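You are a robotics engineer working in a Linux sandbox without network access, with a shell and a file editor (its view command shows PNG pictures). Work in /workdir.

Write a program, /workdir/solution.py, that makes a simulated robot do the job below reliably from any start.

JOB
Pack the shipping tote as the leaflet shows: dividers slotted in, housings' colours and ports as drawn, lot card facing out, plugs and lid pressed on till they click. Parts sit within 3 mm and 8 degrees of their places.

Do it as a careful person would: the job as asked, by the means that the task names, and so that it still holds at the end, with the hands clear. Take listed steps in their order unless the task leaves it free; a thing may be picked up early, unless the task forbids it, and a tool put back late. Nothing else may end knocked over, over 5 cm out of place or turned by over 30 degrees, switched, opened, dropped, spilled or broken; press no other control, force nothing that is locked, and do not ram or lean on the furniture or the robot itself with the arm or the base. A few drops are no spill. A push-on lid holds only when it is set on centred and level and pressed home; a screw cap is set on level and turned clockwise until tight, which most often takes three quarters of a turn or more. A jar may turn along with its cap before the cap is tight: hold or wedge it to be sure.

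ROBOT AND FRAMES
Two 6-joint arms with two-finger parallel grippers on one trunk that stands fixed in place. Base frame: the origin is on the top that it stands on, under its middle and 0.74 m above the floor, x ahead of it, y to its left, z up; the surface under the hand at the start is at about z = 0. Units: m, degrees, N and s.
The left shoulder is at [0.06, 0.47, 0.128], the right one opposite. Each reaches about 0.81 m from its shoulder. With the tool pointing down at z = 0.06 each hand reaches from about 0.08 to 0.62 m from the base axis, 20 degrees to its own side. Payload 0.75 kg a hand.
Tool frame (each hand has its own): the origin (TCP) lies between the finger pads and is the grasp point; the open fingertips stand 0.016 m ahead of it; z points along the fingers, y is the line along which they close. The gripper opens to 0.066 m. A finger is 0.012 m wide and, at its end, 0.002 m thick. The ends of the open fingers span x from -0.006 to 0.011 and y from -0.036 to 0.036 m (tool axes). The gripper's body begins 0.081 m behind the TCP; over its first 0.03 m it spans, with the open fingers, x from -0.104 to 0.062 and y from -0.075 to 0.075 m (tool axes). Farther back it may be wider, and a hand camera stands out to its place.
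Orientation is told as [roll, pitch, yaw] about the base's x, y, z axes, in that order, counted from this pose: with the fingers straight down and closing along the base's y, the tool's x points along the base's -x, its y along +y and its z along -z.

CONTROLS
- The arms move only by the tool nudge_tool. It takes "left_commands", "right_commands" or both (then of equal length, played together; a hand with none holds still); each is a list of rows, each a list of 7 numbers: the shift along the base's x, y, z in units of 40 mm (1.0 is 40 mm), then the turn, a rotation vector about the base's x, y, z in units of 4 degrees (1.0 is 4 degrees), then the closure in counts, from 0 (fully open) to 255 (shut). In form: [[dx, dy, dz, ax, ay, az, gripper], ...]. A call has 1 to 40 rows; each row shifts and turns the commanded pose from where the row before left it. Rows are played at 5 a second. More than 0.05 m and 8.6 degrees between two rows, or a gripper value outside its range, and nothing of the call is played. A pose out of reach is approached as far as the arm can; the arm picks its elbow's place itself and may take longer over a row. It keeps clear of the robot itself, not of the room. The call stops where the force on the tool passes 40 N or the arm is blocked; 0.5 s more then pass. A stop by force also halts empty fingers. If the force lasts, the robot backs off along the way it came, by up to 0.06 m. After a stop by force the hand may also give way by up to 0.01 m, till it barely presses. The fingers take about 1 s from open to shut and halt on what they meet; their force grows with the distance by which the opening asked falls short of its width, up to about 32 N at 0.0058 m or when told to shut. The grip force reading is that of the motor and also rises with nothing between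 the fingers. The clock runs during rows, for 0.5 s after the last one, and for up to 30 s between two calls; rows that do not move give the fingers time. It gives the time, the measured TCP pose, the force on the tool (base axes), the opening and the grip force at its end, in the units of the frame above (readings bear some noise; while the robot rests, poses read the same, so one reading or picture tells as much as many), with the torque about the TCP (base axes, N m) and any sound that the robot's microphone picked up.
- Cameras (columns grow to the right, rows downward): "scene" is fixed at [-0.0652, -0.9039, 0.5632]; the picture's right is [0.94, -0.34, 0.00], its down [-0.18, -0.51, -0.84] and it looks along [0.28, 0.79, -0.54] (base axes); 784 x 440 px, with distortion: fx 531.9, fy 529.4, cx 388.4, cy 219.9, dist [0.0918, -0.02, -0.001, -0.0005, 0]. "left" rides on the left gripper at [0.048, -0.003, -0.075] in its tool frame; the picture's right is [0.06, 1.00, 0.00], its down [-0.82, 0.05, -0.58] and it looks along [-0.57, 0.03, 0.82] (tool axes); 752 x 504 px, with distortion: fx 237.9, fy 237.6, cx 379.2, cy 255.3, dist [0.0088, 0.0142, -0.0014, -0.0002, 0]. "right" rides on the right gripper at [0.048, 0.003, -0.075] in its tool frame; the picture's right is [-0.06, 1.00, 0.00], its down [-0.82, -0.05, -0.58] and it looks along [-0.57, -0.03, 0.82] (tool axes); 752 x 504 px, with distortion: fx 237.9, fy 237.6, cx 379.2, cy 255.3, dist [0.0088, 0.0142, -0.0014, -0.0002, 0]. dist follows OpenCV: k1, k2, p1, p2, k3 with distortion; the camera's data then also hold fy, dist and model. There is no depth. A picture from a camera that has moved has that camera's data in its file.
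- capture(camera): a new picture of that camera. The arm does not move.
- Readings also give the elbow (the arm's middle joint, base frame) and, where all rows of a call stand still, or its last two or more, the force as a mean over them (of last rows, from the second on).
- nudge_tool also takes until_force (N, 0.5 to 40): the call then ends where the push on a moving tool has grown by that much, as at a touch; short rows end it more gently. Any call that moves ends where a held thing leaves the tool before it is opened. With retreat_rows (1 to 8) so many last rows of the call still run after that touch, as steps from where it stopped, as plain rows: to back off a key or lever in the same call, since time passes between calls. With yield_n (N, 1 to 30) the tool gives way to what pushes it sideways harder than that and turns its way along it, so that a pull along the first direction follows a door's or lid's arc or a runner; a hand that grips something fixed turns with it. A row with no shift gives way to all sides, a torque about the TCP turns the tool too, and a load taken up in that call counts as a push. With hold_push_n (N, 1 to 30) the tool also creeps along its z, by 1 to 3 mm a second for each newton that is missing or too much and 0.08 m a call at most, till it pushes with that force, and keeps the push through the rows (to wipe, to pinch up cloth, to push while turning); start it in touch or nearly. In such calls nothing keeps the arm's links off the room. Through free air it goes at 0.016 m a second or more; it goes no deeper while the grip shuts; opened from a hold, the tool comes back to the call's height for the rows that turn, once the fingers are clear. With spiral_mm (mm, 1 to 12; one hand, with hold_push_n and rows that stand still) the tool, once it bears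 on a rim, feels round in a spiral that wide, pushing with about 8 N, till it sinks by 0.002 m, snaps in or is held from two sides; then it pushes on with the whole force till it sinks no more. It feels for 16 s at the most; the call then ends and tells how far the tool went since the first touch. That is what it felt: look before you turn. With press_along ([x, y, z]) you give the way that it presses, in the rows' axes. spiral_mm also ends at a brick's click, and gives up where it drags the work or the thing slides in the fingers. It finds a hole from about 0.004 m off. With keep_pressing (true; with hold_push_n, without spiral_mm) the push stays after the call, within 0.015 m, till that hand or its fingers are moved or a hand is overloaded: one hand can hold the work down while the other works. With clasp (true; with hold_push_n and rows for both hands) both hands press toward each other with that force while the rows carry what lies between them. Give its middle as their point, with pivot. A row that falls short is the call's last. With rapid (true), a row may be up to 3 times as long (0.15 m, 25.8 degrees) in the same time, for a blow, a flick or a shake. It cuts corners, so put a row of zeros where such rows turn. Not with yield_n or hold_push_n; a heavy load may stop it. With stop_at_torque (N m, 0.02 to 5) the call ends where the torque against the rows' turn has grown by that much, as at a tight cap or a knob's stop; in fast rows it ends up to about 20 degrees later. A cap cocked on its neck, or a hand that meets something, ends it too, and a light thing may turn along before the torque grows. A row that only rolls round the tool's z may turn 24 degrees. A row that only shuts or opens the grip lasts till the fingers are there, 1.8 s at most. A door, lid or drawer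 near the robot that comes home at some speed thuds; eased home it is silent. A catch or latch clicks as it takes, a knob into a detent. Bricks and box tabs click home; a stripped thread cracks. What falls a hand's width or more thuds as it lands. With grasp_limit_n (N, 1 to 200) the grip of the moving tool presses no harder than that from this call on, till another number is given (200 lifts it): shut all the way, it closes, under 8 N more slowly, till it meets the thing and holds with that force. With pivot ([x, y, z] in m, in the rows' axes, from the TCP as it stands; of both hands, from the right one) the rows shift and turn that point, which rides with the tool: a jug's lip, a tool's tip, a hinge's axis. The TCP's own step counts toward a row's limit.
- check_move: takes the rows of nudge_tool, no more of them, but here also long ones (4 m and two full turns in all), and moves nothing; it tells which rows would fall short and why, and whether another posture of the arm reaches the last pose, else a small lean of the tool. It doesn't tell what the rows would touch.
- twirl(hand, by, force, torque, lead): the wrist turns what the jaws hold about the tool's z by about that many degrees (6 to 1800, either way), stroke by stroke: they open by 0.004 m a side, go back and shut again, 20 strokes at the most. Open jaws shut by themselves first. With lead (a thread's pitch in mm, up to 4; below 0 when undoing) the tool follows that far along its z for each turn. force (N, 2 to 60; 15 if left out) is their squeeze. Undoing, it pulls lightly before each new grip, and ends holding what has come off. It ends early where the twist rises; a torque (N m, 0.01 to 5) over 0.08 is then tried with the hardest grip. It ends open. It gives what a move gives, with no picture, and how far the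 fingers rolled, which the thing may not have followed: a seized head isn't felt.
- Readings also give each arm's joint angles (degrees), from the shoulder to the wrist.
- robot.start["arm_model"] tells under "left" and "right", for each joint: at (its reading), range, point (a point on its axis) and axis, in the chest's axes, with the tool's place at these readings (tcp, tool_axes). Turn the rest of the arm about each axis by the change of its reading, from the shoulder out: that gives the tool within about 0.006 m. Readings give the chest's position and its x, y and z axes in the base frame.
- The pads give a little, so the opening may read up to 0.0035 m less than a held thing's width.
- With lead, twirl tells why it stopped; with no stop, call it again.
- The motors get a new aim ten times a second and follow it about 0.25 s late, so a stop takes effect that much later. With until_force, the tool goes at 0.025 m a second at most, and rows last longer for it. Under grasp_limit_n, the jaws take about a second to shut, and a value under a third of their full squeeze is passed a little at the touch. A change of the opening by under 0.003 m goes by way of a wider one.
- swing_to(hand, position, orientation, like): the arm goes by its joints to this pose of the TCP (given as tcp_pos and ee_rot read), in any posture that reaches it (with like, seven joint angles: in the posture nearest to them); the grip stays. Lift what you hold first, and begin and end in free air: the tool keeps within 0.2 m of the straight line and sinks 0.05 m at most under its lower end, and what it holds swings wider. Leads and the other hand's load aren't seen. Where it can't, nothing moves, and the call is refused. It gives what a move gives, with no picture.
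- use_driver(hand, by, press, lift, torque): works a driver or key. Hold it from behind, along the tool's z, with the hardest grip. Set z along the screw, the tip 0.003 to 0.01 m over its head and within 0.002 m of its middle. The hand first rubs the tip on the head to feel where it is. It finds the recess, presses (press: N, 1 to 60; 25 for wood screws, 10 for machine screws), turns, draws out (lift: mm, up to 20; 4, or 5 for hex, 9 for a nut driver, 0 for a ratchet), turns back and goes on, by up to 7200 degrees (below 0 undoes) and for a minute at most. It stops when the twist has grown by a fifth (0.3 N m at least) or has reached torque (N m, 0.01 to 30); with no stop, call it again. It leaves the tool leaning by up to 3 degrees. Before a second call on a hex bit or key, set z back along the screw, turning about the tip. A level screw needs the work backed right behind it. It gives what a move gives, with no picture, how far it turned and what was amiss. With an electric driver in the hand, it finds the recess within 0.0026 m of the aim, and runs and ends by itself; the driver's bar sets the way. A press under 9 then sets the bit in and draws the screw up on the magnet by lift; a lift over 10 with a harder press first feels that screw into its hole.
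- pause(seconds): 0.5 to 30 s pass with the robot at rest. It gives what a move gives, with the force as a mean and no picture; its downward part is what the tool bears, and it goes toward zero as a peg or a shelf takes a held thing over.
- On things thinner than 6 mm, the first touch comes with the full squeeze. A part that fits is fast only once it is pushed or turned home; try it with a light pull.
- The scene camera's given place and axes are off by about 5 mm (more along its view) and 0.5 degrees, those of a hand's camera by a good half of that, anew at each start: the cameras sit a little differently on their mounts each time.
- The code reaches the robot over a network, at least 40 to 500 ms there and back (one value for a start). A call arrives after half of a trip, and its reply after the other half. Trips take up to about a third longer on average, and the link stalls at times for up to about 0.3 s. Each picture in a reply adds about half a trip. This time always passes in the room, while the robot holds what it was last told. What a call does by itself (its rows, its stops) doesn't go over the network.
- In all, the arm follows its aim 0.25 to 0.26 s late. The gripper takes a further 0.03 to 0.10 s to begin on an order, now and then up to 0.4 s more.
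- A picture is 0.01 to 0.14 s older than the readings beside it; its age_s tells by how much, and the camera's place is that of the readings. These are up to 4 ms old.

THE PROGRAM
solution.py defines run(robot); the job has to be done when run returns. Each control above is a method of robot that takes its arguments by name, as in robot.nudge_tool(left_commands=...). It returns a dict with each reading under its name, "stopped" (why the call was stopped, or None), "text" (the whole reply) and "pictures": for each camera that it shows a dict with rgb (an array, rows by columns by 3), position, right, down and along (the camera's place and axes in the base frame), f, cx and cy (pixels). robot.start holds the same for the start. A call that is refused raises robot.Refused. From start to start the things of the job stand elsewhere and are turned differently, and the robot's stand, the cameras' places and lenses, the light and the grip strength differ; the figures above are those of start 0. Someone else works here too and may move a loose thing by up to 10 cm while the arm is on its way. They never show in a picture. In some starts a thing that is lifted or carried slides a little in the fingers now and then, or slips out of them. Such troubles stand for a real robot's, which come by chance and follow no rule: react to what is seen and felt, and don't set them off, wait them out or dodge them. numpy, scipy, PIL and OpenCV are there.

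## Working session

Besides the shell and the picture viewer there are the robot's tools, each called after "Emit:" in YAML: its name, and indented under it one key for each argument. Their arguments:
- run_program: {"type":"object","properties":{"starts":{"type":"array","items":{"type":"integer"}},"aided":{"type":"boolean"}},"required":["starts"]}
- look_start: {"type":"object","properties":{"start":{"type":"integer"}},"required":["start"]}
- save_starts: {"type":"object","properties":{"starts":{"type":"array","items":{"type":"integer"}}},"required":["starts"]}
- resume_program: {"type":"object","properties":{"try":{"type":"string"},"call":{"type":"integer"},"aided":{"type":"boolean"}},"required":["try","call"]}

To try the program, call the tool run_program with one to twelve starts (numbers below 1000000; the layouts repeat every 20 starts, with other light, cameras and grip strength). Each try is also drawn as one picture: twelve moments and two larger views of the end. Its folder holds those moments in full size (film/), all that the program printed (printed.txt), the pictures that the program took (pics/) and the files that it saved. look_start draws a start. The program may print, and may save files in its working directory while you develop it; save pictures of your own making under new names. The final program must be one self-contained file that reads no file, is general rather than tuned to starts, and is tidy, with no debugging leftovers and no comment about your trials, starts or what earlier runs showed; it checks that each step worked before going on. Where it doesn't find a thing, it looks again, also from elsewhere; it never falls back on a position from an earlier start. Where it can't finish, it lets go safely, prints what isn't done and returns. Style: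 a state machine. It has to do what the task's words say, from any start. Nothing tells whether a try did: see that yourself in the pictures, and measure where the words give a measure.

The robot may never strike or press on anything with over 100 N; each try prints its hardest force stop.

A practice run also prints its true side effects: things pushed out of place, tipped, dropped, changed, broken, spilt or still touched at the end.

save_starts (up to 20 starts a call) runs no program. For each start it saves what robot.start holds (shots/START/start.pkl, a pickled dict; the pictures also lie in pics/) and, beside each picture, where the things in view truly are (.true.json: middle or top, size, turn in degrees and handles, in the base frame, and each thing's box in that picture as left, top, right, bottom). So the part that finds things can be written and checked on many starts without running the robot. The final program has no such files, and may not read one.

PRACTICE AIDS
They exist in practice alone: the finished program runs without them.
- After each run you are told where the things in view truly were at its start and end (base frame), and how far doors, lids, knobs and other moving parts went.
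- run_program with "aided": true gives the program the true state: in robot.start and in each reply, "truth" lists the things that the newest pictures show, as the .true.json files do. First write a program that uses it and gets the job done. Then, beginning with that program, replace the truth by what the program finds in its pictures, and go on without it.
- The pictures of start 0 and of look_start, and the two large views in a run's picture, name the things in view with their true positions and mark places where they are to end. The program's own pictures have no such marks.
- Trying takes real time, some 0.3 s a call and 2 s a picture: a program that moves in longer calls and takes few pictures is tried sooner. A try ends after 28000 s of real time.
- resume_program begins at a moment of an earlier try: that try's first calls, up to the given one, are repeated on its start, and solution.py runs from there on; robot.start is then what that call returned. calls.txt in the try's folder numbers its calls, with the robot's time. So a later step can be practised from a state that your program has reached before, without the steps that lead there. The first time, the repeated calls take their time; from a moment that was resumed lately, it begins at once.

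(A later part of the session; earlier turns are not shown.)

```bash
cd /workdir && cat src/80_planner.py src/88_handler.py
```

```text
# ------------------------------------------------------------------ planning

HOVER = 0.055
AWKWARD, DEAD_END = 8.0, 30.0

# An arm keeps these points of its hand at least so far from the axis of its own foot.
HAND_CORE = np.array([(0, 40, -94), (0, -40, -94), (0, 0, -196), (0, 0, -20)]) * MM
FOOT_ZONE = 0.135


def viewpoint(subject, azimuth, elevation, distance):
    """The tool pose that puts a subject in the part of the picture above the fingers."""
    return (shift(*subject) @ turn_z(azimuth) @ turn_y(elevation - 90 * DEG) @ shift(z=distance)
            @ turn_y(11 * DEG) @ DOWNWARD @ shift(-0.048, 0, 0.075))


def bearing(arm, point):
    return np.arctan2(point[1] - arm.shoulder[1], point[0] - arm.shoulder[0])


@dataclass
class Leg:
    """One pick and place: the arm, the tool's pose on the part, and the part's two poses.

    It ends in the tote if it is final, in the other hand if it has a taker, else on the table.
    One that slides drags the part under the fingertips instead of lifting it.
    """
    arm: Arm
    shape: Shape
    grip: Grip
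    grasp: np.ndarray
    cost: float
    source: np.ndarray
    target: np.ndarray = None
    final: bool = True
    taker: "Leg" = None
    slides: bool = False

    @property
    def in_place(self):
        """Whether the part is in its place already, and only wants pushing or straightening."""
        off = difference(self.source, self.target)
        if self.shape is CARD:
            return self.final and length(off[:3] * (1, 1, 2)) < 7 * MM and length(off[3:]) < 20 * DEG
        return (self.final and self.shape in (PLUG, LID) and self.source[2, 2] > 0.98
                and length(off[:3] * (2, 2, 1)) < 7 * MM)


def grasps(shape, pace):
    """The ways to hold a shape, as a grip and the tool's pose in the shape's frame."""
    for grip, spin, tilt in product(shape.grips, (0, np.pi), np.arange(-180, 180, pace) * DEG):
        if not (spin and shape.twins > 1 and grip.frame[2, 2] > 0.9):
            yield grip, (grip.frame @ turn_z(spin) @ turn_y(tilt) @ DOWNWARD
                         @ shift(*grip.depth * UP - FINGERTIP))


def apart(one, other):
    """Whether two hands can hold a part in these ways at the same time."""
    between = inverse(one.grasp) @ other.grasp
    if not -0.51 < between[2, 2] < 0.51:
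        return False
    for pose, a, b in ((between, one, other), (inverse(between), other, one)):
        body, fingers = apply(pose, HAND_POINTS), apply(pose, finger_points(b.grip.width + 0.016))
        solids = [(np.eye(4), solid) for solid in HAND_SOLIDS + finger_solids(a.grip.width)]
        if clearance(fingers, solids) < 5 * MM or clearance(body, solids) < 0.02:
            return False
    return True


def cheapest(legs):
    return min(filter(None, legs), key=lambda leg: leg.cost, default=None)


class Planner:
    """Chooses grasps and ways on which the hands keep clear, and takes the arms along them."""

    def __init__(self, scene):
        self.scene = scene

    @staticmethod
    def home(arm):
        return arm.posture(standing(0.3, arm.shoulder[1] * 0.92, 0, 0.2) @ DOWNWARD)

    def room(self, arm, postures, solids):
        """How near the hand and its load come to anything, at each of these postures."""
        points = [HAND_POINTS, finger_points(arm.asked_opening)[::3]]
        if arm.held:
            points.append(apply(arm.held.pose, arm.held.shape.body.skeleton()))
        tools = [self.scene.calibration.tool(arm.name, q) for q in postures]
        swept = np.array([apply(tool, np.vstack(points)) for tool in tools])
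        room = swept[..., 2].min(1)
        for pose, solid in solids:
            room = np.minimum(room, solid.distance(apply(inverse(pose), swept)).min(1))
        return room

    def _surroundings(self, arm):
        other = self.scene.other(arm)
        held = other.held.within(other.tool).solids if other.held else []
        return self.scene.obstacles() + [(other.tool, solid) for solid in HAND_SOLIDS] + held

    def route(self, arm, goal):
        """Postures by which an arm gets to another without a touch; None if there are none."""
        solids = self._surroundings(arm)
        drawn_in = [np.r_[q[0], self.home(arm)[1:5], q[5]] for q in (arm.q, goal)]
        high = [arm.nearest(raised(self.scene.calibration.tool(arm.name, q), 0.05), 10 * DEG)
                for q in (arm.q, goal)]
        ends = self.room(arm, [arm.q, goal], solids).min()
        best, best_room = None, min(ends - 2 * MM, 6 * MM)
        for via in ([], high, drawn_in[:1], drawn_in[1:], drawn_in, [high[0], *drawn_in, high[1]]):
            way = [arm.q, *via, goal]
            steps = [np.linspace(a, b, int(abs((b - a) * (3, 3, 2, 1, 1, 1)).max() / 0.15) + 2)
                     for a, b in zip(way, way[1:])]
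            room = self.room(arm, np.vstack(steps), solids).min()
            if room > min(ends - 2 * MM, 0.02):
                return way[1:]
            if room > best_room:
                best, best_room = way[1:], room
        return best

    def freer_roll(self, arm, angle):
        """The last joint's reading after a turn by this angle, to the side with more room."""
        postures = [arm.q + side * angle * np.eye(6)[5] for side in (1, -1)]
        near = nearby(self._surroundings(arm), arm.tool[:3, 3], 0.3)
        return max(postures, key=lambda q: (arm.allows(q), clearance(
            apply(self.scene.calibration.tool(arm.name, q), HAND_POINTS), near)))[5]

    def withdraw(self, arm):
        """Lifts a hand that is down among the things."""
        for _ in range(2):
            if self.room(arm, [arm.q], self.scene.obstacles())[0] < 8 * MM:
                arm.move(raised(arm.tool, HOVER), 0.08)

    def go(self, arm, goal):
        """Takes an arm to a posture by a free route; tells if there is one."""
        self.withdraw(arm)
        if arm.held is None:
            arm.asked_opening = WIDEST
        route = self.route(arm, goal)
        if route:
            arm.follow(route)
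        return bool(route)

    def present(self, arm, eye):
        """Rolls a hand, no more than it takes, so that the mark on its load faces an eye."""
        def cost(q):
            pose = self.scene.calibration.tool(arm.name, q) @ arm.held.pose
            facing = unit(apply(inverse(pose), eye)) @ arm.held.shape.mark.normal
            return 0.1 * abs(q[5] - arm.q[5]) - min(facing, 0.6)

        postures = [np.r_[arm.q[:5], roll] for roll in np.arange(-165, 166, 15) * DEG]
        return any(self.go(arm, q) for q in sorted(postures, key=cost)[:6])

    def park(self, arm):
        home = self.home(arm)
        if abs(arm.q - home)[:5].max() > 8 * DEG and not self.go(arm, home):
            raise Trouble(f"the {arm.name} hand has no way back")

    def travel(self, arm, pose, alone=True):
        """Takes a hand to a pose, with the other one out of the way; tells if it could."""
        goal, other = arm.posture(pose), self.scene.other(arm)
        if not arm.allows(goal):
            return False
        if alone and other.tool[1, 3] * np.sign(other.shoulder[1]) < 0.36:
            self.park(other)
        return self.go(arm, goal)

    def view_from(self, arm, poses, alone=True, room=0.02):
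        """Takes a hand to the first of these poses that is free."""
        solids = self.scene.obstacles() if alone else self._surroundings(arm)
        return any(arm.allows(arm.posture(pose))
                   and self.room(arm, [arm.posture(pose)], solids)[0] > room
                   and self.travel(arm, pose, alone) for pose in poses)

    def effort(self, arm, pose, width, near):
        """How awkward a tool pose and the way down to it are; infinite if impossible."""
        wrist = pose[:3, 3] - HAND * pose[:3, 2] - arm.shoulder
        if pose[2, 2] > -np.cos(62 * DEG) or length(wrist) > UPPER_ARM + FOREARM + 0.02:
            return np.inf
        body, fingers = apply(pose, HAND_POINTS), apply(pose, finger_points(width))
        if body[:, 2].min() < 6 * MM or fingers[:, 2].min() < -MM:
            return np.inf
        low, high = arm.posture(pose), arm.posture(raised(pose, HOVER + 0.01))
        if not (arm.allows(low) and arm.allows(high) and abs(low[5]) < 166 * DEG):
            return np.inf
        body_room = min(clearance(np.vstack([body, body + HOVER * UP]), near), body[:, 2].min())
        finger_room = clearance(fingers, near)
        foot_room = length((apply(pose, HAND_CORE) - arm.shoulder)[:, :2]).min() - FOOT_ZONE
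        if body_room < 6 * MM or finger_room < -1.5 * MM or foot_room < 0:
            return np.inf
        lean = np.arccos(np.clip(-pose[2, 2], -1, 1))
        return ((lean / (25 * DEG)) ** 2 + (max(55 * DEG - high[2], 0) / (20 * DEG)) ** 2
                + 0.3 * (low[5] / np.pi) ** 2 + max(1 - body_room / 0.025, 0) * 3
                + max(1 - finger_room / 0.005, 0) * 2 + max(1 - finger_room / MM, 0) * 6
                + max(1 - foot_room / 0.025, 0) * 6 + 4 * arm.mishaps_near(low))

    def picks(self, part, pace=15, near=None):
        """Legs, as yet without a target, for all ways to take a part; the easiest first."""
        if near is None:
            near = nearby(self.scene.obstacles(but=part), part.middle, 0.22)
        poses = part.shape.alike(part.levelled)
        legs = [cheapest(Leg(arm, part.shape, grip, grasp,
                             grip.cost + self.effort(arm, pose @ grasp, grip.width, near), pose)
                         for pose in poses)
                for arm, (grip, grasp) in product(self.scene.arms, grasps(part.shape, pace))]
        return sorted((leg for leg in legs if leg.cost < np.inf), key=lambda leg: leg.cost)

    def onto(self, part, picks, target, bound=np.inf):
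        """The easiest of these picks that can end at a pose; None if none is under the bound."""
        near, best = nearby(self.scene.obstacles(but=part), target[:3, 3], 0.22), None
        for leg, pose in product(picks, part.shape.alike(target)):
            if leg.cost < bound:
                cost = leg.cost + self.effort(leg.arm, pose @ leg.grasp, leg.grip.width, near)
                if cost < bound:
                    best, bound = replace(leg, cost=cost, target=pose), cost
        return best

    def free_places(self, part):
        """Places on the table with room for a part, those that both arms reach best first."""
        grid = np.array(list(product(np.arange(0.05, 0.55, 0.01), np.arange(-0.5, 0.5, 0.01),
                                     [0.012])))
        room = np.min([solid.distance(apply(inverse(pose), grid))
                       for pose, solid in self.scene.obstacles(but=part)], axis=0)
        room -= length(part.shape.body.half[:2])
        stretch = np.max([length((grid - arm.shoulder)[:, :2]) for arm in self.scene.arms], 0)
        wanted = 0.035 if part.upright else 0.14
        cost = np.where(room > 0.016, stretch + 3 * np.maximum(wanted - room, 0), np.inf)
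        while cost.min() < np.inf:
            best = grid[np.argmin(cost)]
            yield standing(*best[:2])
            cost[length(grid - best) < 0.05] = np.inf

    @staticmethod
    def lays(shape, place, quarters):
        """A shape's poses on a place, so many quarter turns from upright."""
        turns = [motion(np.r_[0, 0, 0, shape.axle] * quarters * sense * np.pi / 2)
                 for sense in (1, -1)[:1 + (quarters == 1)]]
        yaws = np.arange(0, 359 / (1 if quarters else shape.twins), 30) * DEG
        return [shape.resting(place @ turn_z(yaw), turn) for turn in turns for yaw in yaws]

    def relay(self, part, picks, target):
        """A leg that stands a part on the table, where it is best picked for its place."""
        finishes, best = self.picks(Thing(part.shape, target)), None
        for place in islice(self.free_places(part), 8):
            for halfway in self.lays(part.shape, place, 0):
                bound = best.cost if best else np.inf
                first = self.onto(part, picks, halfway, bound)
                second = first and self.onto(part, finishes, halfway, bound - first.cost)
                if first:
                    cost = first.cost + (second.cost if second else DEAD_END)
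                    best = cheapest([best, replace(first, cost=cost, final=False)])
        return best

    def roll(self, part, picks):
        """A leg that lays a fallen part a quarter nearer to upright, or where that can be done."""
        quarters = max(round(np.arccos(np.clip(part.pose[2, 2], -1, 1)) / (np.pi / 2)), 1)
        for level, place in product(range(1, quarters + 1), islice(self.free_places(part), 6)):
            legs = [self.onto(part, picks, pose) for pose in self.lays(part.shape, place, level)]
            for leg in sorted(filter(None, legs), key=lambda leg: leg.cost):
                near = nearby(self.scene.obstacles(but=part), place[:3, 3], 0.22)
                later = self.picks(Thing(part.shape, leg.target), 5, near)
                if any(self.onto(part, later, pose)
                       for pose in self.lays(part.shape, place, level - 1)):
                    return replace(leg, final=False)
        return None

    def meeting(self, giver, taker):
        """The giver's leg to where both hands hold the part at ease; None if there is none."""
        a, b = giver.grasp, taker.grasp
        up = -unit(a[:3, 2] + b[:3, 2])
        left = unit(b[:3, 2] - a[:3, 2]) * np.sign(giver.arm.shoulder[1])
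        held = frame([np.cross(left, up), left, up]) @ shift(*-(a[:3, 3] + b[:3, 3]) / 2)
        height = 0.075 - Thing(giver.shape, held).corners[:, 2].min()
        legs, tote = [], Thing(TOTE, self.scene.tote)
        for x, y in product((0.17, 0.27), (-0.12, 0.0, 0.12)):
            near = nearby(self.scene.obstacles(), np.array([x, y, height]), 0.22)
            for yaw in (0, 25 * DEG, -25 * DEG):
                part = Thing(giver.shape, standing(x, y, yaw, height) @ held)
                if clearance(apply(part.pose, part.shape.body.skeleton()), near) > 0.015:
                    cost = sum(leg.cost + self.effort(leg.arm, part.pose @ leg.grasp, 0.03, near)
                               for leg in (giver, taker))
                    cost += 2 * (tote.distance((x, y, 0)) < 0.03)
                    legs.append(replace(giver, cost=cost, target=part.pose, final=False,
                                        taker=taker))
        return cheapest(leg for leg in legs if leg.cost < np.inf)

    def pass_on(self, part, picks, target):
        """A leg that gives a part to the other hand, to be packed or given back in a new grasp."""
        def variants(legs):
            return [replace(leg, grasp=turn @ leg.grasp)
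                    for leg in legs for turn in part.shape.alike(np.eye(4))]

        def pairs(givers, takers):
            return ((a, b) for a, b in sorted(product(givers, takers),
                                              key=lambda pair: pair[0].cost + pair[1].cost)
                    if a.arm is not b.arm and apart(a, b))
< truncated lines 297-422 >
...ce(view)
        self.scene.leads.append(([part.shape], part.middle))
        return False

    def measure_held(self, arm, viewer, view):
        """Fits a held part, which may have slid in the fingers; tells if it fits."""
        held, into = arm.held.within(arm.tool), adjoint(inverse(arm.held.pose) @ shift(*FINGERTIP))
        doubt = arm.held.doubt + into @ spread(0.15, 0.2) @ into.T
        if viewer is not arm:
            doubt = doubt + spread(0.6, 0.3)
        edge_on = held.shape.colour & WHITE and abs(apply(inverse(held.pose), view.eye)[1]) < 0.02
        unseen = np.array([1, 0, 1, 0, 1, 0]) * (0.99 if edge_on else 0)
        screens = self.scene.tote_solids() + self.scene.screens(viewer, loads=False)
        fit = match(view, held, doubt * np.outer(1 - unseen, 1 - unseen), screens, search=False)
        if not (fit.good(0.9) or edge_on):
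            slid = doubt + into @ spread((6, 0.3, 4), (0.5, 10, 0.5)) @ into.T
            other = best_match(view, held, slid, screens)
            fit = other if other.share + other.weakest > fit.share + fit.weakest + 0.25 else fit
        if fit.good():
            arm.held.pose = inverse(arm.tool) @ fit.pose
            arm.held.doubt = fit.covariance + doubt * np.outer(unseen, unseen)
        return fit.good()

    def measure_packed(self, view, thing, mm=1.0, degrees=1.5):
        """Fits a part in the tote anew; tells if it fits."""
        screens = [] if thing.shape is LID else self.scene.tote_solids(but=thing)
        others = [arm.held.within(arm.tool) for arm in self.scene.arms if arm.held]
        others += filter(self.scene.in_tote, self.scene.loose)
        screens += [solid for other in others for solid in other.solids]
        fit = resting_match(view, thing.within(self.scene.tote), spread(mm, degrees), screens)
        if fit.good():
            thing.pose = inverse(self.scene.tote) @ fit.pose
        return fit.good()

    def opening(self, pose, width, part=None, least=3 * MM):
        """As wide as there is room for at a pose, up to 8 mm on either side of a part."""
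        near = nearby(self.scene.obstacles(but=part), pose[:3, 3], 0.15)
        room = clearance(apply(pose, finger_points(width)), near)
        return min(width + 2 * np.clip(room, least, 8 * MM), WIDEST)

    def take(self, arm, part, grip):
        """Shuts the fingers on a part; tells if they hold it."""
        in_hand = squared(inverse(arm.tool) @ part.pose, grip)
        opened = arm.asked_opening
        arm.grip(0)
        if not max(grip.width - 0.004, grip.width / 4) < arm.opening < grip.width + 0.002:
            arm.mishaps.append(arm.q)
            arm.grip(opened)
            return False
        into = adjoint(inverse(in_hand) @ shift(*FINGERTIP))
        doubt = into @ spread((1 + part.shape.body.half[0] * 10, 0.5, 0.7), (1, 1.5, 1)) @ into.T
        arm.held = Load(part.shape, in_hand, doubt=doubt, width=arm.opening)
        return True

    def hover(self, arm, pose, height=HOVER):
        if not self.planner.travel(arm, raised(pose, height)):
            arm.mishaps.append(arm.posture(pose))
            raise Trouble(f"there is no way for the {arm.name} hand")

    def reach(self, part, leg):
        """Takes the fingers down to a part; gives the view from above, or None if it is gone."""
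        arm = leg.arm
        part.pose = leg.source
        self.hover(arm, part.levelled @ leg.grasp)
        view = self.scene.look(arm)
        if not self.measure(arm, view, part, 3):
            return None
        if length(difference(part.pose, leg.source)[:3]) > 0.012:
            return None
        goal, width = part.levelled @ leg.grasp, leg.grip.width
        arm.asked_opening = width if leg.slides else self.opening(goal, width, part)
        arm.move(raised(goal, 0.024))
        if not self.measure(arm, self.scene.look(arm), part, 1):
            return None
        goal = part.levelled @ leg.grasp
        arm.settle(raised(goal, 0.02), across=1.2 * MM, height=6 * MM, tries=3)
        arm.move(goal, 0.04)
        arm.settle(goal, across=1.5 * MM, height=MM, tries=3)
        if leg.slides or part.flat:
            arm.touch_down(4 * MM)
            arm.bear(1.5, 2 * MM)
        else:
            arm.touch_down(arm.tool[2, 3] - goal[2, 3] - 0.5 * MM)
        return view

    def pick(self, part, leg):
        """Grips a part and lifts it; tells if it has it, and nothing else with it."""
        arm, before = leg.arm, self.reach(part, leg)
        if not (before and self.take(arm, part, leg.grip)):
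            return False
        self.scene.forget(part)
        leg.source = part.pose
        if leg.in_place:
            return True
        if part.on_edge:
            # A plate that leans would jam in its slot, so its top is first brought over its foot.
            overhang = np.clip(part.pose[2, 1], -0.14, 0.14) * (leg.grip.frame[2, 3] - 5 * MM)
            arm.settle(shift(*overhang * part.pose[:3, 1]) @ part.levelled @ leg.grasp, FINGERTIP,
                       across=1.5 * MM, height=3 * MM, tries=3)
        gripped = arm.tool
        arm.move(raised(gripped, HOVER), 0.08)
        if part.on_edge and (arm.burdened or wood_has_moved(before, self.scene.look(arm))):
            arm.move(gripped, 0.04)
            self.release(arm)
            self.scene.remember(part)
        return bool(arm.held)

    def drag(self, part, leg):
        if self.reach(part, leg):
            leg.arm.wipe(leg.target[:3, 3] - leg.source[:3, 3], 2.5)
            part.pose = leg.arm.tool @ inverse(leg.grasp)
            self.scene.calibration.tote_touched()

    def hand_over(self, leg):
        """Holds a part out, and has the other hand take it."""
        giver, taker, grasp = leg.arm, leg.taker.arm, leg.taker.grasp

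        def goal(back):
            return giver.tool @ giver.held.pose @ grasp @ shift(z=-back)

        if not self.planner.travel(giver, leg.target @ leg.grasp):
            raise Trouble("there is no way to the other hand")
        self.measure_held(giver, giver, self.scene.look(giver))
        if not self.planner.travel(taker, goal(0.06), alone=False):
            raise Trouble("the other hand cannot get at the part")
        giver.held.doubt = giver.held.doubt + spread(2, 0.7)
        taker.asked_opening = leg.taker.grip.width + 0.016
        for back in (0.03, 0.0):
            if not self.measure_held(giver, taker, self.scene.look(taker)):
                giver.grip(0)
            taker.move(goal(back), 0.04)
            taker.settle(goal(back), across=1.2 * MM, height=1.2 * MM, tries=4)
        if not self.take(taker, giver.held.within(giver.tool), leg.taker.grip):
            taker.move(goal(0.06))
            raise Trouble("the other hand did not get hold of the part")
        giver.held = None
        giver.grip(giver.opening + 0.016)
        giver.move(giver.tool @ shift(z=-0.06))

    def observe(self, arm, target):
        """Brings the other hand to where it sees a held part from the side; tells if it could."""
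        height, slants = 0.075, ((35, 0.25), (35, 0.3), (25, 0.35))
        if arm.held.shape is LID:
            height, slants = 0.005, ((41, 0.32), (35, 0.36), (28, 0.4))
        viewer, subject = self.scene.other(arm), np.r_[target[:2, 3], height]
        azimuths = bearing(viewer, subject) + np.array([0, 20, -20, 40, -40, 60, -60]) * DEG
        poses = [viewpoint(subject, azimuth, elevation * DEG, distance)
                 for (elevation, distance), azimuth in product(slants, azimuths)
                 if abs(np.sin(azimuth - heading(target))) > 0.5]
        return self.planner.view_from(viewer, poses, alone=False, room=0.03)

    def read_card(self, arm):
        """Turns a held card until the other hand sees its print, and then back."""
        viewer, straight = self.scene.other(arm), arm.q
        for turns in range(3):
            view = self.scene.look(viewer)
            if self.measure_held(arm, viewer, view):
                card = faced([view], arm.held.within(arm.tool))
                arm.held.pose = inverse(arm.tool) @ card.pose
                if (contrast(view, card) or 0) > PLAIN:
                    if not turns or self.planner.go(arm, straight):
                        return
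            self.planner.present(arm, view.eye)
        raise Trouble("the lot card's print cannot be made out")

    def sight(self, arm, viewers, place):
        """Measures the tote and the held part in the same pictures; tells if the tote is seen."""
        seen = []
        for viewer in viewers:
            view = self.scene.look(viewer)
            hidden = viewer is arm and place.shape is LID
            tracked = len(viewers) == 1 if hidden else self.scene.follow_tote(viewer, view)
            if place.carrier:
                housing = self.scene.filled[place.carrier]
                self.measure_packed(view, housing, (0.7, 0.7, 0.2), (0.3, 0.3, 1))
                # The port mirrors the plug's red, which would spoil the plug's outline.
                view.cover(apply(self.scene.tote @ housing.pose, PORT + 5 * MM * compass(12)), 2)
            seen.append((tracked, self.measure_held(arm, viewer, view)))
        tote_seen, part_seen = np.any(seen, axis=0)
        if not part_seen:
            arm.grip(0)
        return tote_seen

    def goal(self, leg, place):
        """The tool's pose when the held part is seated."""
        target = place.target(self.scene.tote)
        if place.carrier:
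            housing = self.scene.filled[place.carrier].within(self.scene.tote)
            target[:2, 3] = apply(housing.pose, PORT)[:2]
        target = nearest_alike(place.shape, target, leg.target)
        if length(difference(target, leg.target)[:3]) > 0.02:
            raise Trouble("the tote has moved")
        return self.holding(leg, target)

    @staticmethod
    def holding(leg, pose):
        """The tool's pose when the held part has this one."""
        if length(as_step(leg.arm.held.pose @ leg.grasp)[3:]) > 9 * DEG:
            raise Trouble(f"the {leg.shape.name} has turned in the fingers")
        return pose @ inverse(leg.arm.held.pose)

    def insert(self, leg, place):
        """Lines the held part up over its place, seats it and lets go."""
        arm, viewers = leg.arm, [leg.arm]
        if leg.in_place:
            if not place.clicks:
                arm.settle(self.goal(leg, place), FINGERTIP, height=3 * MM)
            if not place.clicks or self.snap(arm, place, 2 * MM, feel=True):
                return self.release(arm)
            arm.move(raised(arm.tool, HOVER), 0.08)
        self.hover(arm, self.goal(leg, place), HOVER + 0.01)
        if place.shape.colour & (WHITE | BLUE) and self.observe(arm, leg.target):
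            viewers.insert(0, self.scene.other(arm))
            if place.shape is CARD:
                self.read_card(arm)
        for attempt in range(4):
            if not self.sight(arm, viewers, place):
                arm.mishaps.append(arm.q)
                raise Trouble("the tote is not where it was")
            lift = place.entry + (0.016 if place.skew else 0.007)
            arm.move(raised(self.goal(leg, place), lift), 0.06)
            if self.sight(arm, viewers, place) or attempt:
                if place.skew:
                    self.pass_rim(arm, raised(self.goal(leg, place), place.entry), place.skew)
                    self.sight(arm, viewers, place)
                if self.seat(arm, self.goal(leg, place), place, feel=attempt > 1):
                    return self.release(arm)
            arm.move(raised(self.goal(leg, place), HOVER), 0.06)
        raise Trouble(f"the {place.shape.name} does not go in")

    def pass_rim(self, arm, goal, skew):
        """Takes a divider, turned aside, down between the walls to just above a pose."""
        foot = arm.held.pose[:3, 3]
        self.scene.calibration.tote_touched()
        arm.settle(arm.undipped(raised(goal, 0.007), 0.007), foot, 1.2 * MM, 2.5 * MM)
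        straight = arm.q[5]
        arm.roll_to(self.planner.freer_roll(arm, skew))
        for aim in (5.5, 7, 7):
            height = -arm.miss(goal, foot)[2]
            if height > 7.5 * MM:
                arm.dip(max(height - aim * MM, MM))
        arm.roll_to(straight)

    def seat(self, arm, goal, place, feel):
        """Dips the part into its place, feeling round if asked to; tells if it is home."""
        foot, clicks = arm.held.pose[:3, 3], arm.clicks

        def height():
            return -arm.miss(goal, foot)[2]

        def home():
            return height() < 0.4 * place.entry and length(arm.miss(goal, foot)[:2]) < 6 * MM

        def entered():
            return height() < place.entry - 2.5 * MM

        def blocked():
            return arm.touches if place.skew or place.clicks else arm.force[2] > 6

        self.scene.calibration.tote_touched()
        arm.settle(arm.undipped(raised(goal, place.entry), 3.5 * MM), foot, twist=0.5 * DEG)
        for _ in range(3):
            if not (entered() or blocked()):
                arm.dip(min(height() - place.entry + 3.5 * MM, 6 * MM))
        if place.clicks:
            return arm.clicks > clicks or self.snap(arm, place, height(), feel)
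        if place.lean and (entered() or not blocked()):
            arm.push(place.push, foot, height())
        elif entered() and not (place.skew and blocked()):
            arm.press(place.push, height())
        if feel and not (place.skew or home()):
            arm.press(6, height(), spiral_mm=3)
        return home()

    @staticmethod
    def snap(arm, place, depth, feel):
        """Pushes a part down, if need be harder or feeling round; tells if it clicked."""
        clicks = arm.clicks
        for newtons in (place.push, place.push + 8):
            if arm.clicks == clicks:
                arm.push(newtons, arm.held.pose[:3, 3], depth)
        if feel and arm.clicks == clicks:
            arm.press(place.push + 2, depth, spiral_mm=3)
        return arm.clicks > clicks

    def unburden(self, arm):
        """Lowers and lets go of a part that has brought the tote up with it."""
        for _ in range(12):
            if arm.moment < 0.5 * arm.FRICTION:
                arm.dip(6 * MM)
        self.release(arm)

    def release(self, arm):
        least, arm.held = (1.6 if arm.held.shape is CARD else 3) * MM, None
        arm.grip(self.opening(arm.tool, arm.opening, least=least))
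        arm.move(raised(arm.tool, HOVER), 0.08)

    def set_down(self, leg):
        """Stands the held part on the table."""
        arm = leg.arm
        self.hover(arm, self.holding(leg, leg.target))
        self.measure_held(arm, arm, self.scene.look(arm))
        goal, foot = self.holding(leg, leg.target), arm.held.pose[:3, 3]
        arm.move(raised(goal, 0.005), 0.06)
        for _ in range(4):
            height = -arm.miss(goal, foot)[2]
            if height > 0.7 * MM:
                arm.dip(height)
        part = arm.held.within(arm.tool)
        self.release(arm)
        self.scene.remember(part)
```

```bash
cd /workdir && cat lg; ./lg 029_start46 196 290 170 | head -70; cat dev/c1.py dev/drop.py
```

```text
#!/bin/bash
# lg run from to
awk -v a=$2 -v b=$3 '$1+0>=a && $1+0<=b' /workdir/runs/$1/log.txt | sed "s/'press_along': \[0, 0, -1\]//; s/  */ /g; s/hold_push_n/push/" | cut -c1-${4:-150}
197 wood 39451:0.02
199 NOTE drop 0.6
200 PRINT insert: the short divider slipped out of the fingers
201 grip 0.0
203 tote left 0.92 451 [-0.5 0.5 -0.5 -0.1 0.1 0.1]
206 tote right 0.99 343 [-0.4 -0.3 -0.3 0. 0.1 -0. ]
209 tote left 0.94 255 [ 0.5 -0.6 0.5 0. -0.1 -0.1]
211 tote left 1.00 260 [-0.9 -0. 0.5 -0. -0. 0. ]
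211 remember shor(295,55,35 y104 FALLEN) unsure
211 EXAMINE [268.4 -14. 99.4] shor(295,55,35 y104 FALLEN)
213 tote left 1.00 338 [ 0.5 -0.1 -0.1 -0. -0.1 -0.1]
213 remember purp(321,-187,9 y47) 
213 remember plug(260,-146,11 y95) 
224 tote right 0.97 333 [-0.3 0.2 -0.1 -0.1 0.1 0. ]
224 remember purp(261,-257,9 y-11) 
224 remember oran(238,-325,10 y-82) 
224 remember plug(260,-146,12 y114) 
224 remember plug(318,-356,12 y107) 
235 tote left 0.91 358 [ 0.4 -0.1 0.2 -0. -0.1 0. ]
240 remember shor(294,53,38 y106 FALLEN) unsure
245 tote left FAIL 0.00 0
247 remember shor(290,68,39 y106 FALLEN) unsure
253 remember shor(291,64,42 y105 FALLEN) unsure
255 tote left FAIL 0.00 0
255 remember purp(416,-14,10 y46) 
255 remember plug(419,-192,12 y84) 
265 tote left FAIL 0.95 21
265 remember purp(416,-15,9 y46) 
267 remember shor(290,68,39 y106 FALLEN) unsure
273 remember shor(291,63,42 y105 FALLEN) unsure
275 tote left FAIL 0.00 0
285 tote left FAIL 0.00 0
WHICH=('divider','card');PROB=1;SPAN=(0.1,0.75);G['cap']=800
STEPS=STEPS[:2]+STEPS[5:6]
import random as _rnd
DROP=dict(left=0)
def _arm_drop(s,r,part,leg):
    R=G.setdefault('rng',_rnd.Random(int(G['r'].start['pictures']['left']['rgb'].sum())))
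    p=G['p']
    if r and p.place not in G.setdefault('dropped',set()) and any(k in part.shape.name for k in WHICH):
        G['dropped'].add(p.place)
        if R.random()<PROB: G['drop']=(leg.arm,R.uniform(*SPAN))
hook(Handler,'pick',_arm_drop)
_pl=Arm._play
def _play2(s,aims,**k):
    d=G.get('drop')
    if d and d[0] is s and s.held and len(aims)>3:
        G['drop']=None;n=max(int(len(aims)*d[1]),1);h=s.held
        _pl(s,aims[:n]);s.held=None;s.asked_opening=min(h.width+0.006,WIDEST)
        _pl(s,(list(aims)+[aims[-1]]*3)[n:n+3]);s.held=h;log('NOTE drop %.1f'%d[1]);s.asked_opening=0
        return _pl(s,[s.aim]*2)
    return _pl(s,aims,**k)
Arm._play=_play2
```

```bash
cd /workdir && cat src/60_recognition.py; sed -n 295,350p src/80_planner.py
```

```text
# --------------------------------------------------------------- recognition

WOOD_HEIGHT, SLOT_FLOOR, PLUG_STEM = 0.015, 0.005, 0.006

# A mark is not there below the first of these contrasts, and surely there above the second.
FAINT, PLAIN = 0.08, 0.13


def on_table(pose, mm, degrees, height=1.5, lean=0.3):
    """The covariance, in a thing's own axes, for a thing that may slide on the table."""
    into = adjoint(frame(pose[:3, :3].T))
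    return into @ spread((mm, mm, height), (lean, lean, degrees)) @ into.T


def in_workspace(point):
    return -0.06 < point[0] < 0.72 and abs(point[1]) < 0.68


def match(view, thing, covariance, screens=(), search=True):
    """Fits a thing near its supposed pose, first by its outline if that is asked for."""
    shape = thing.shape
    start = view.search(shape.body, shape.colour, thing.pose, covariance) if search else None
    screens = [(None, solid) for solid in shape.solids] + list(screens)
    return view.fit(shape.edges, thing.pose, covariance, screens, start, reach=8)


def best_match(view, thing, covariance, screens):
    """The fit from the supposed pose or, if that is poor, a better one by the outline."""
    fit = match(view, thing, covariance, screens, search=False)
    if fit.good(0.85):
        return fit
    return max(fit, match(view, thing, covariance, screens), key=lambda f: f.share + f.weakest)


def resting_match(view, thing, covariance, screens):
    """The best fit of a thing at rest; a plate in a slot may lean either way."""
    fits = [best_match(view, thing, covariance, screens)]
    if thing.on_edge and not fits[0].good(0.9):
        for lean in np.array([0, -8, 8]) * DEG - thing.pose[2, 1]:
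            for pivot in (thing.pose[:3, 3], thing.middle):
                pose = turned_about(thing.pose, pivot, lean * thing.pose[:3, 0])
                fits.append(match(view, Thing(thing.shape, pose), covariance, screens, False))
    return max(fits, key=lambda fit: (fit.good(), fit.share + fit.weakest + 0.1 * (fit is fits[0])))


def contrast(view, thing):
    """How plainly a thing shows its mark; None if that cannot be told from here."""
    shape = thing.shape
    if shape.mark is None or shape.twins > 1 and abs(thing.pose[2, 2]) > 0.9:
        return None
    contrasts = [view.contrast(shape.mark, pose) for pose in shape.alike(thing.pose)]
    return max((c for c in contrasts if c is not None), default=None)


def faced(views, thing):
    """A box turned so that its mark is where the pictures show it, and nowhere else."""
    if thing.shape.mark is None:
        return thing
    middle = thing.shape.body.middle
    options = [Thing(thing.shape, thing.pose @ shift(*middle) @ turn @ shift(*-middle))
               for turn in (np.eye(4), turn_x(np.pi), turn_z(np.pi), turn_y(np.pi))]
    options = options[:4 // thing.shape.twins]
    seen = [[c for view in views if (c := contrast(view, option)) is not None]
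            for option in options]
    scores = [sum(c - 0.1 for c in some) + option.upright * 1e-3
              for some, option in zip(seen, options)]
    best, plainest = options[np.argmax(scores)], max(chain(*seen), default=0.1)
    unclear = not best.upright if best.shape.twins > 1 else plainest > FAINT
    best.unsure = unclear and plainest < PLAIN
    return best


def guesses(view, pixels, shape, wood):
    """The ways in which a thing of this shape could lie under a patch."""
    for turn in shape.rests:
        lying = Thing(shape, shape.resting(np.eye(4), turn))
        place, _, _ = view.footprint(pixels, lying.middle[2] + 2 * MM)
        if lying.upright and any(block.distance(apply(inverse(pose), place[:3, 3])) <= 0
                                 for pose, block in wood):
            foot = (SLOT_FLOOR if shape.colour & WHITE
                    else WOOD_HEIGHT - PLUG_STEM * (shape is PLUG))
            place = raised(view.footprint(pixels, lying.middle[2] + foot + 2 * MM)[0], foot)
        if shape is PLUG:
            headings = [0] if abs(turn[2, 2]) > 0.9 else [0, np.pi]
        else:
            headings = [0, np.pi / 2] if shape.colour & (PURPLE | ORANGE) else [0]
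        for yaw in headings:
            yield lying.within(place @ turn_z(yaw))


def recognise(view, pixels, shapes, wood):
    """The thing that best explains a patch, if any does."""
    rough = [(view.overlap(pixels, guess.corners), guess)
             for shape in shapes for guess in guesses(view, pixels, shape, wood)]
    least = max(0.3, 0.7 * max(overlap for overlap, _ in rough))
    best, best_score = None, 1.1
    for guess in (guess for overlap, guess in rough if overlap > least):
        size = guess.shape.body.half[0] / MM
        fit = match(view, guess, on_table(guess.pose, 2 + size / 25, min(200 / size, 8)), wood)
        thing = faced([view], Thing(guess.shape, fit.pose))
        score = view.overlap(pixels, thing.corners) + 0.7 * fit.share + 0.08 * thing.upright
        score += 0.3 * (contrast(view, thing) or 0)
        if score > best_score:
            best, best_score = thing, score
    if best is not None and not best.upright and length(best.middle - view.eye) > 0.29:
        best.unsure = True
    return best


def whole(view, pixels):
    """Whether a patch lies clear of the picture's border and of what covers it."""
    outline = cv2.convexHull(pixels.astype(np.int32))
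    return bool(view.shows(outline + np.array(list(product((-2, 2), repeat=2))), 1).all())


def parts_in(view, shapes, wood):
    """Each patch of these shapes' colours: the shapes, its place and the thing, if it is one."""
    plates = [shape for shape in shapes if shape.colour & WHITE]
    groups = [([s], s.colour) for s in shapes if s not in plates] + [(plates, WHITE | GREEN)]
    for group, colour in groups:
        for pixels in view.blobs(colour, 25, closed=3) if group else ():
            middle = view.locate(pixels.mean(0), 0.015)[0]
            if in_workspace(middle):
                plain = length(middle - view.eye) < 0.5 and (LID in group or whole(view, pixels))
                yield group, middle, recognise(view, pixels, group, wood) if plain else None


class Silhouette:
    """A patch that a thing has to cover, and not to stick out of where it is in sight."""

    def __init__(self, view, pixels, colour, solids):
        self.view = view
        stretch = np.linalg.cholesky(np.linalg.inv(np.cov(pixels.T) + np.eye(2)))
        self.ways = np.vstack([unit(compass(16)[:, :2] @ stretch.T), compass(12)[:, :2]]).T
        self.extent = (pixels @ self.ways).max(0)
        self.beyond = cv2.distanceTransform(view.free & (view.classes & colour == 0),
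                                            cv2.DIST_L2, 5)
        grid = np.moveaxis(np.mgrid[:view.size[1]:3, :view.size[0]:3][::-1], 0, -1)
        rays = view.rays(grid).reshape(*grid.shape[:2], 3)
        self.free = np.ones(grid.shape[:2])
        for into, solid in solids:
            enter, leave = solid.crossing(apply(into, view.eye), rays @ into[:3, :3].T, 0)
            self.free = np.where((0 < enter) & (enter < leave), np.minimum(self.free, enter),
                                 self.free)

    def misses(self, points):
        """By how many pixels each set of points falls short of the patch, or sticks out."""
        pixels = self.view.project(points)
        index = np.moveaxis(pixels, -1, 0)[::-1]
        shown = length(points - self.view.eye) < map_coordinates(self.free, index / 3, order=0) + 0.003
        return np.hstack([np.maximum(self.extent - (pixels @ self.ways).max(1) - 0.5, 0),
                          0.7 * shown * map_coordinates(self.beyond, index, order=1)])


def descended(misses, poses, scale, rounds):
    """Poses moved so that their misses are least, the best first, and what they miss by."""
    def softened(some):
        miss = misses(some.reshape(-1, 4, 4)).reshape(*some.shape[:2], -1)
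        return miss / (1 + miss / 3) ** 0.5

    for _ in range(rounds):
        miss = softened(poses[:, None] @ motion(np.eye(7, 6) * scale))
        slopes = miss[:, :6] - miss[:, 6:]
        steps = [-np.linalg.solve(slopes @ slopes.transpose(0, 2, 1) + damping * np.eye(6),
                                  slopes @ miss[:, 6, :, None])[..., 0] * stride
                 for damping, stride in ((1e-3, 2), (1e-3, 1), (0.1, 1), (3, 1), (1, 0))]
        tried = np.stack([poses @ motion(step * scale) for step in steps], axis=1)
        costs = (softened(tried) ** 2).mean(-1)
        poses = tried[np.arange(len(poses)), costs.argmin(1)]
    return poses[np.argsort(costs.min(1))], np.sqrt(costs.min())


def posed(shape, sightings, solids):
    """The thing, lying anyhow, that makes these patches in these views; None if none does."""
    ways = [(view.eye, view.rays(pixels.mean(0))[0]) for view, pixels in sightings]
    across = [(eye, np.eye(3) - np.outer(way, way)) for eye, way in ways]
    middle = np.linalg.solve(sum(a for _, a in across) + np.diag(UP),
                             sum(a @ eye for eye, a in across) + 0.02 * UP)
    outlines = [Silhouette(*sighting, shape.colour, nearby(solids, middle, 0.2))
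                for sighting in sightings]
    near = nearby(solids, middle, length(shape.body.half) + 0.02)
    skin = np.vstack([solid.corners if isinstance(solid, Drum) else solid.skeleton(0.02)
                      for solid in shape.solids]) - shape.body.middle

    def misses(poses):
        points = skin @ poses[:, :3, :3].transpose(0, 2, 1) + poses[:, None, :3, 3]
        room = np.min([points[..., 2]] + [solid.distance(apply(into, points)) + MM
                                          for into, solid in near], axis=0)
        return np.hstack([outline.misses(points) for outline in outlines]
                         + [np.maximum(-room, 0) / MM])

    levers = np.sqrt(shape.body.half @ shape.body.half - shape.body.half ** 2)
    scale = 0.4 * MM / np.r_[1, 1, 1, levers]
    turns = Rotation.random(60, np.random.default_rng(0)).as_rotvec()
    poses, _ = descended(misses, shift(*middle) @ motion(np.c_[0 * turns, turns]), scale, 12)
    poses, miss = descended(misses, poses[:15], scale, 20)
    thing = Thing(shape, poses[0] @ shift(*-shape.body.middle))
    return faced([view for view, _ in sightings], thing) if miss < 0.9 else None


def wood_in(view):
    """The wooden rack and board, as far as a picture shows them."""
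    patches = list(view.blobs(WOOD, 60, opened=5))
    if not patches:
        return
    cell, corner = 0.004, np.array([-0.2, -0.8])
    cells = (view.locate(np.vstack(patches)[::2], WOOD_HEIGHT * 0.8)[:, :2] - corner) / cell
    ground = np.zeros((400, 400), np.uint8)
    ground[tuple(np.clip(np.rint(cells), 0, 399).astype(int).T)] = 1
    ground = cv2.morphologyEx(ground, cv2.MORPH_CLOSE, np.ones((9, 9), np.uint8))
    count, labels = cv2.connectedComponents(ground)
    for label in range(1, count):
        pose, long, wide = rectangle(np.argwhere(labels == label) * cell + corner)
        if 0.04 < wide and long < 0.2 and in_workspace(pose[:3, 3]):
            x, y = long / 2 / MM, wide / 2 / MM
            yield Thing(obstacle("wood", Block((-x, x), (-y, y), (0, WOOD_HEIGHT / MM))), pose)


def wood_has_moved(before, after):
    """Whether much of the wood in a picture is where an earlier one showed bare table."""
    return any(before.share(after.locate(pixels[::9], WOOD_HEIGHT), TABLE) > 0.25
               for pixels in after.blobs(WOOD, 5000, opened=5, closed=15))


def totes_in(view):
    """The places of grey patches that are about as large as the tote."""
    for pixels in view.blobs(NEUTRAL, 2500, opened=13, closed=3):
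        pose, long, wide = view.footprint(pixels, 0.04)
        if 0.14 < long < 0.36 and 0.09 < wide < 0.26 and in_workspace(pose[:3, 3]):
            yield from (pose, pose @ turn_z(np.pi / 2))


def holder_side(view, pose):
    """The tote's pose, turned so that its card holder is on the yellow; None if unclear."""
    top = patch((-33, 33), (-85, -71), (20, 20))
    poses = [pose, pose @ turn_z(np.pi)]
    shares = [view.share(apply(turned, top), YELLOW) for turned in poses]
    return poses[np.argmax(shares)] if max(shares) > 0.15 + min(shares) else None


def leaflet_in(view, guess, doubt):
    covariance = doubt + on_table(guess, 70, 5, 3, 0.5)
    start = view.search(LEAFLET.body, WHITE, guess, covariance, rim=0.02, rounds=9)
    fit = view.fit(LEAFLET.edges, guess, covariance, start=start)
    return Thing(LEAFLET, fit.pose) if fit.good(0.6, 60) else None
                                              key=lambda pair: pair[0].cost + pair[1].cost)
                    if a.arm is not b.arm and apart(a, b))

        def meetings(givers, takers):
            return filter(None, (self.meeting(*pair) for pair in islice(pairs(givers, takers), 40)))

        finishes = variants(self.picks(Thing(part.shape, target)))
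        leg = cheapest(islice(meetings(picks, finishes), 8))
        if leg:
            return leg
        helpers = variants(Leg(arm, part.shape, grip, grasp, 100 * grip.width, part.pose)
                           for arm in self.scene.arms for grip, grasp in grasps(part.shape, 45))
        return next((leg for giver, helper in pairs(picks, helpers)
                     if any(meetings([helper], finishes))
                     and (leg := self.meeting(giver, helper))), None)

    def drag(self, part, target):
        """A leg that slides a part to where it can be taken; None if there is none."""
        shape, near = part.shape, nearby(self.scene.obstacles(but=part), part.middle, 0.28)
        along = part.pose[:3, np.argmax(shape.body.half)]
        top = shape.body.crossing(shape.body.middle, part.pose[2, :3], 0)[1]
        on_top = standing(*part.middle[:2], np.arctan2(along[0], -along[1]), part.middle[2] + top)
        grip = Grip(inverse(part.pose) @ on_top, min(shape.body.half.max() - 0.008, 0.04), 0.0)
        presses = self.picks(Thing(replace(shape, grips=[grip], twins=1), part.pose), 15, near)
        skin = apply(part.pose, shape.body.skeleton(0.006)) + 2 * MM * UP
        for far, way in product((0.012, 0.025, 0.04, 0.06), compass(16)):
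            step = far * (on_top[:3, :3] @ way)
            swept = np.vstack([skin + share * step for share in (0.3, 0.6, 1)])
            if clearance(swept, near) < min(clearance(skin, near), 0) - 0.5 * MM:
                continue
            moved, beyond = part.within(shift(*step)), shift(*1.25 * step) @ part.pose
            leg = next((leg for leg in presses
                        if self.effort(leg.arm, beyond @ leg.grasp, grip.width, near) < np.inf), None)
            if leg and self.plan(part, self.picks(moved, 15, near), target):
                return replace(leg, target=beyond, slides=True)
        return None

    def put_aside(self, part, hold):
        """A leg that lays a held part on the table, turned as it is."""
        places = islice(self.free_places(part), 20)
        turn = frame(hold.arm.held.within(hold.arm.tool).pose[:3, :3])
        legs = (self.onto(part, [hold], raised(part.shape.resting(place @ turn_z(yaw), turn), drop))
                for drop, place, yaw in product((0, 0.02), places, np.arange(4) * 90 * DEG))
        return next((replace(leg, final=False) for leg in legs if leg), None)

    def plan(self, part, picks, target):
        """The next leg of a part's way to its place; None if there is none."""
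        direct = self.onto(part, picks, target)
        if direct and direct.cost < AWKWARD or not picks:
            return direct
        if part.shape.axle is None:
            return direct or self.pass_on(part, picks, target)
        relay = self.relay(part, picks, target)
        if relay and not (direct and part.upright and direct.cost < relay.cost + 3):
            return relay
        return direct or self.roll(part, picks)
```

```bash
cd /workdir && cat dev/rp.py; python3 dev/tr.py 029_start46 205 212 short tote
```

```text
"""Offline replay of a recorded run."""
import sys,pickle,glob,re,io,cv2,numpy as np
sys.path[:0]=['/workdir/dev','/workdir']
def recs(run):
    f=open(f'/workdir/runs/{run}/rec.pkl','rb');L=[]
    while True:
        try: L.append(pickle.load(f))
        except EOFError: return L
def picfiles(run):
    return sorted(glob.glob(f'/workdir/runs/{run}/pics/*.png'),key=lambda f:int(f.split('/')[-1].split('_')[0]))
class End(BaseException): pass
class Replay:
    class Refused(Exception): pass
    def __init__(s,run,out=None,until=10**9):
        s.L=recs(run);s.n=0;s.out=out or sys.stdout;s.until=until;s.t=0
        F=picfiles(run);s.F=[f for f in F if '/000_' not in f];s.k=0
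        s.start=s.L[0][2]
        for c,p in s.start['pictures'].items(): p['rgb']=cv2.imread(f'/workdir/runs/{run}/pics/000_{c}.png')[:,:,::-1]
    def __getattr__(s,m):
        def f(**k):
            if s.n+1>=len(s.L) or s.n>=s.until: raise End()
            s.n+=1;mm,kk,r=s.L[s.n]
            if mm!=m or (m=='capture' and kk!=k): print('DIVERGED at',s.n,m,mm);raise End()
            r=dict(r);r['pictures']={c:dict(p) for c,p in r['pictures'].items()};s.t=r.get('time_s',s.t)
            if m=='capture':
                for c,p in r['pictures'].items():
                    assert s.F[s.k].endswith(c+'.png'),(s.F[s.k],c);p['rgb']=cv2.imread(s.F[s.k])[:,:,::-1];s.k+=1
            return r
        return f
def load(path='/workdir/solution.py'):
    import types
    m=types.ModuleType('sol');sys.modules['sol']=m;exec(compile(open(path).read(),path,'exec'),m.__dict__)
    m.VIEWS={}
    i=m.View.__init__
    def init(s,p,*a,**k): i(s,p,*a,**k);s.rgb=p['rgb'];s.n=m.G['r'].n;m.VIEWS[s.n]=s if m.KEEP(s.n) else None
    m.View.__init__=init;m.KEEP=lambda n:True
    return m
def replay(m,run,until=10**9,out=None):
    m.VIEWS.clear();r=Replay(run,out or io.StringIO(),until)
    try: m.run(r)
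    except End: pass
    return m.G.get('p')
def gam(a,g=0.7): return (255*(a/255.)**g).astype(np.uint8)
def show(m,v,things=(),s=1,g=.7,dim=True):
    im=gam(np.ascontiguousarray(v.rgb[:,:,::-1]),g)
    if dim: im[v.free==0]=im[v.free==0]//3*2
    im=cv2.resize(im,None,fx=s,fy=s,interpolation=cv2.INTER_CUBIC)
    for t in things:
        pose=t.pose;seen,outward=v._visible(t.shape.edges,pose,[(None,b) for b in t.shape.solids]+list(getattr(t,'screens',[])))
        if len(seen)<2: continue
        at=seen['at'];P=lambda x:v.project(m.apply(pose,x));px=P(at);n=m.unit(P(at+1e-5*seen['run'])-px)[:,::-1]*(1,-1)
        n*=np.sign(((P(at+1e-5*outward)-px)*n).sum(1))[:,None]
        gaps,found=v._match(seen,px,n,np.full(len(px),2.5))
        for p,gp,f in zip(px,gaps,found):
            cv2.circle(im,tuple((((p+.5)*s-.5)*16).astype(int).tolist()),14 if s<2 else 24,(0,0,255) if not f else (0,255,0) if abs(gp)<1.1 else (0,255,255) if gp>0 else (255,128,0),-1,cv2.LINE_AA,4)
    return im
def zoom(m,v,things,out=420,margin=15,g=.7,on=None):
    px=np.clip(v.project(things[0].corners if on is None else on),0,v.size);c=(px.min(0)+px.max(0))/2;r=(px.max(0)-px.min(0)).max()/2+margin;s=min(out/(2*r),6)
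    im=show(m,v,things,s,g);return cv2.getRectSubPix(im,(out,out),tuple(((c+.5)*s).tolist()))
from mont import mont
def fits(run,ns,out=330,path=None,m=None,tote=False,margin=15):
    "zoomed pictures of the part fits made at these calls"
    m=m or load(path or f'/workdir/runs/{run}/solution.py');m.KEEP=lambda n:False;ims=[];lab=[];f=m.View.fit
    def g(v,edges,guess,cov,screens=(),*a,**k):
        r=f(v,edges,guess,cov,screens,*a,**k)
        sh=[s for s in m.PARTS+((m.TOTE,) if tote else ()) if s.edges is edges]
        if v.n in ns and sh:
            t=m.Thing(sh[0],r.pose);t.screens=screens;ims.append(zoom(m,v,[t],out,margin));lab.append('%d %.2f'%(v.n,r.share))
        return r
    m.View.fit=g
    try: replay(m,run,max(ns))
    except m.Trouble: pass
    m.View.fit=f
    return ims,lab
def pic(run,n):
    L=recs(run);F=[f for f in picfiles(run) if '/000_' not in f];assert L[n][0]=='capture'
    return gam(cv2.imread(F[sum(l[0]=='capture' for l in L[:n])]))
def truth(L,n,*names,ymax=0.2):
    return ' | '.join('%s %s y%d t%d z%s'%(t['name'].split()[0],np.rint(np.array(t['centre'])*1e3).astype(int),t['yaw'],t['tilt'],np.rint(np.array(t['foot_top_z'])*1e3).astype(int)) for t in L[n][2].get('truth',[]) if any(x in t["name"] for x in names) and t["centre"][1]<ymax)
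def loadrun(run,new=False):
    "the run's own program, or the present source with the run's dev part"
    s=open(f'/workdir/runs/{run}/solution.py').read().replace("'unsure'*t.unsure","'unsure'*bool(t.unsure)")
    if new: s=open('/workdir/dev/core.py').read()+s[s.index('import pickle as _pk'):]
    open('/tmp/sol_%s.py'%run,'w').write(s);return load('/tmp/sol_%s.py'%run)
def state(run,n,new=False,keep=None):
    "replays up to call n and what the program then computes"
    m=loadrun(run,new);m.KEEP=lambda k:k in (keep or (n,));return m,replay(m,run,n)
def overlay(run,n,s=1):
    m,p=state(run,n);v=m.VIEWS[n];sc=p.scene
    return show(m,v,[m.Thing(m.TOTE,sc.tote)]+[a.held.within(a.tool) for a in sc.arms if a.held],s)
206 shipping [268  29  25] y-101 t0 z[ 0 50] | short [284  64  25] y-12 t0 z[ 9 41] | short [293  59  43] y-72 t90 z[41 44]
```

```bash
cd /workdir && cat > dev/k9.py <<'E'
import sys;sys.path.insert(0,'/workdir/dev')
from rp import *
run=sys.argv[1];ns=[int(x) for x in sys.argv[2].split(',')];new=len(sys.argv)>3
m=loadrun(run,new);m.KEEP=lambda k:k in ns
S=[];sp=m.Scene.stray_patch
def g(s,view,shape,spot,radius):
    r=sp(s,view,shape,spot,radius)
    if view.n in ns:S.append((view,r,spot))
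    return r
m.Scene.stray_patch=g
P=[];po=m.posed
def h(*a):
    r=po(*a);P.append(r);return r
m.posed=h
p=replay(m,run,max(ns))
ims=[]
for v,r,spot in S:
    im=show(m,v,[],2)
    if r is not None:
        cv2.polylines(im,[cv2.convexHull((r*2).astype(np.int32))],True,(0,0,255),1)
    if P and P[-1] is not None:
        cv2.polylines(im,[cv2.convexHull((v.project(P[-1].corners)*2).astype(np.int32))],True,(0,255,0),1)
    c=v.project(np.array([spot]))[0]*2
    ims.append(cv2.getRectSubPix(im,(520,520),tuple(c.tolist())))
mont(ims,3,'/workdir/v/m.png',1,[str(s[0].n) for s in S])
E
rm -f v/m.png; python3 dev/k9.py 029_start46 206,209,211; ./lg 029_start48 399 440 150 | head -40;  python3 dev/tr.py 029_start48 400 420 short tote
```

```text
399 PRINT hand_over: the short divider slipped out of the fingers
400 grip 0.0
402 tote left 0.98 360 [ 0.7 -0.5 -0. -0. -0. -0.2]
405 tote right 0.99 271 [ 0. 0. -0.1 0.1 -0.1 0.1]
408 tote left 0.93 237 [-0.4 0.2 0.2 -0. 0.1 0. ]
410 tote left 0.95 250 [ 1. 0.1 0.1 -0. -0.1 0.1]
410 remember shor(280,49,8 y80 FALLEN) 
410 EXAMINE [228. -23.4 121.9] shor(280,49,8 y80 FALLEN)
410 NOTE drag [39.5 63.8]
412 measure left 0.00 0 [ 0. 0. 0. 0. -0. 0.] FAIL
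414 tote left 0.97 358 [ 0.4 0.1 0.1 0. -0.1 0. ]
416 tote left 0.94 241 [-0.2 0. -0.3 0. 0. 0. ]
418 tote left 0.94 254 [ 0.2 -0.2 -0.1 -0. -0.1 0. ]
418 remember shor(245,115,21 y117 FALLEN) unsure
418 EXAMINE [280.7 49.1 8.1] shor(245,115,21 y117 FALLEN)
420 tote left 0.98 298 [-0. 0. 0.1 0. 0. 0.1]
420 remember purp(258,-156,9 y53) 
420 remember purp(447,77,9 y151) 
430 tote left 0.98 353 [ 0.3 0.3 -0.1 0. -0.1 -0.1]
430 remember purp(258,-156,9 y53) 
430 remember purp(448,78,9 y151) 
402 shipping [268  75  25] y90 t0 z[ 0 50] | short [259 113  25] y0 t0 z[ 9 41] | short [240 121  46] y-60 t84 z[38 53]
```

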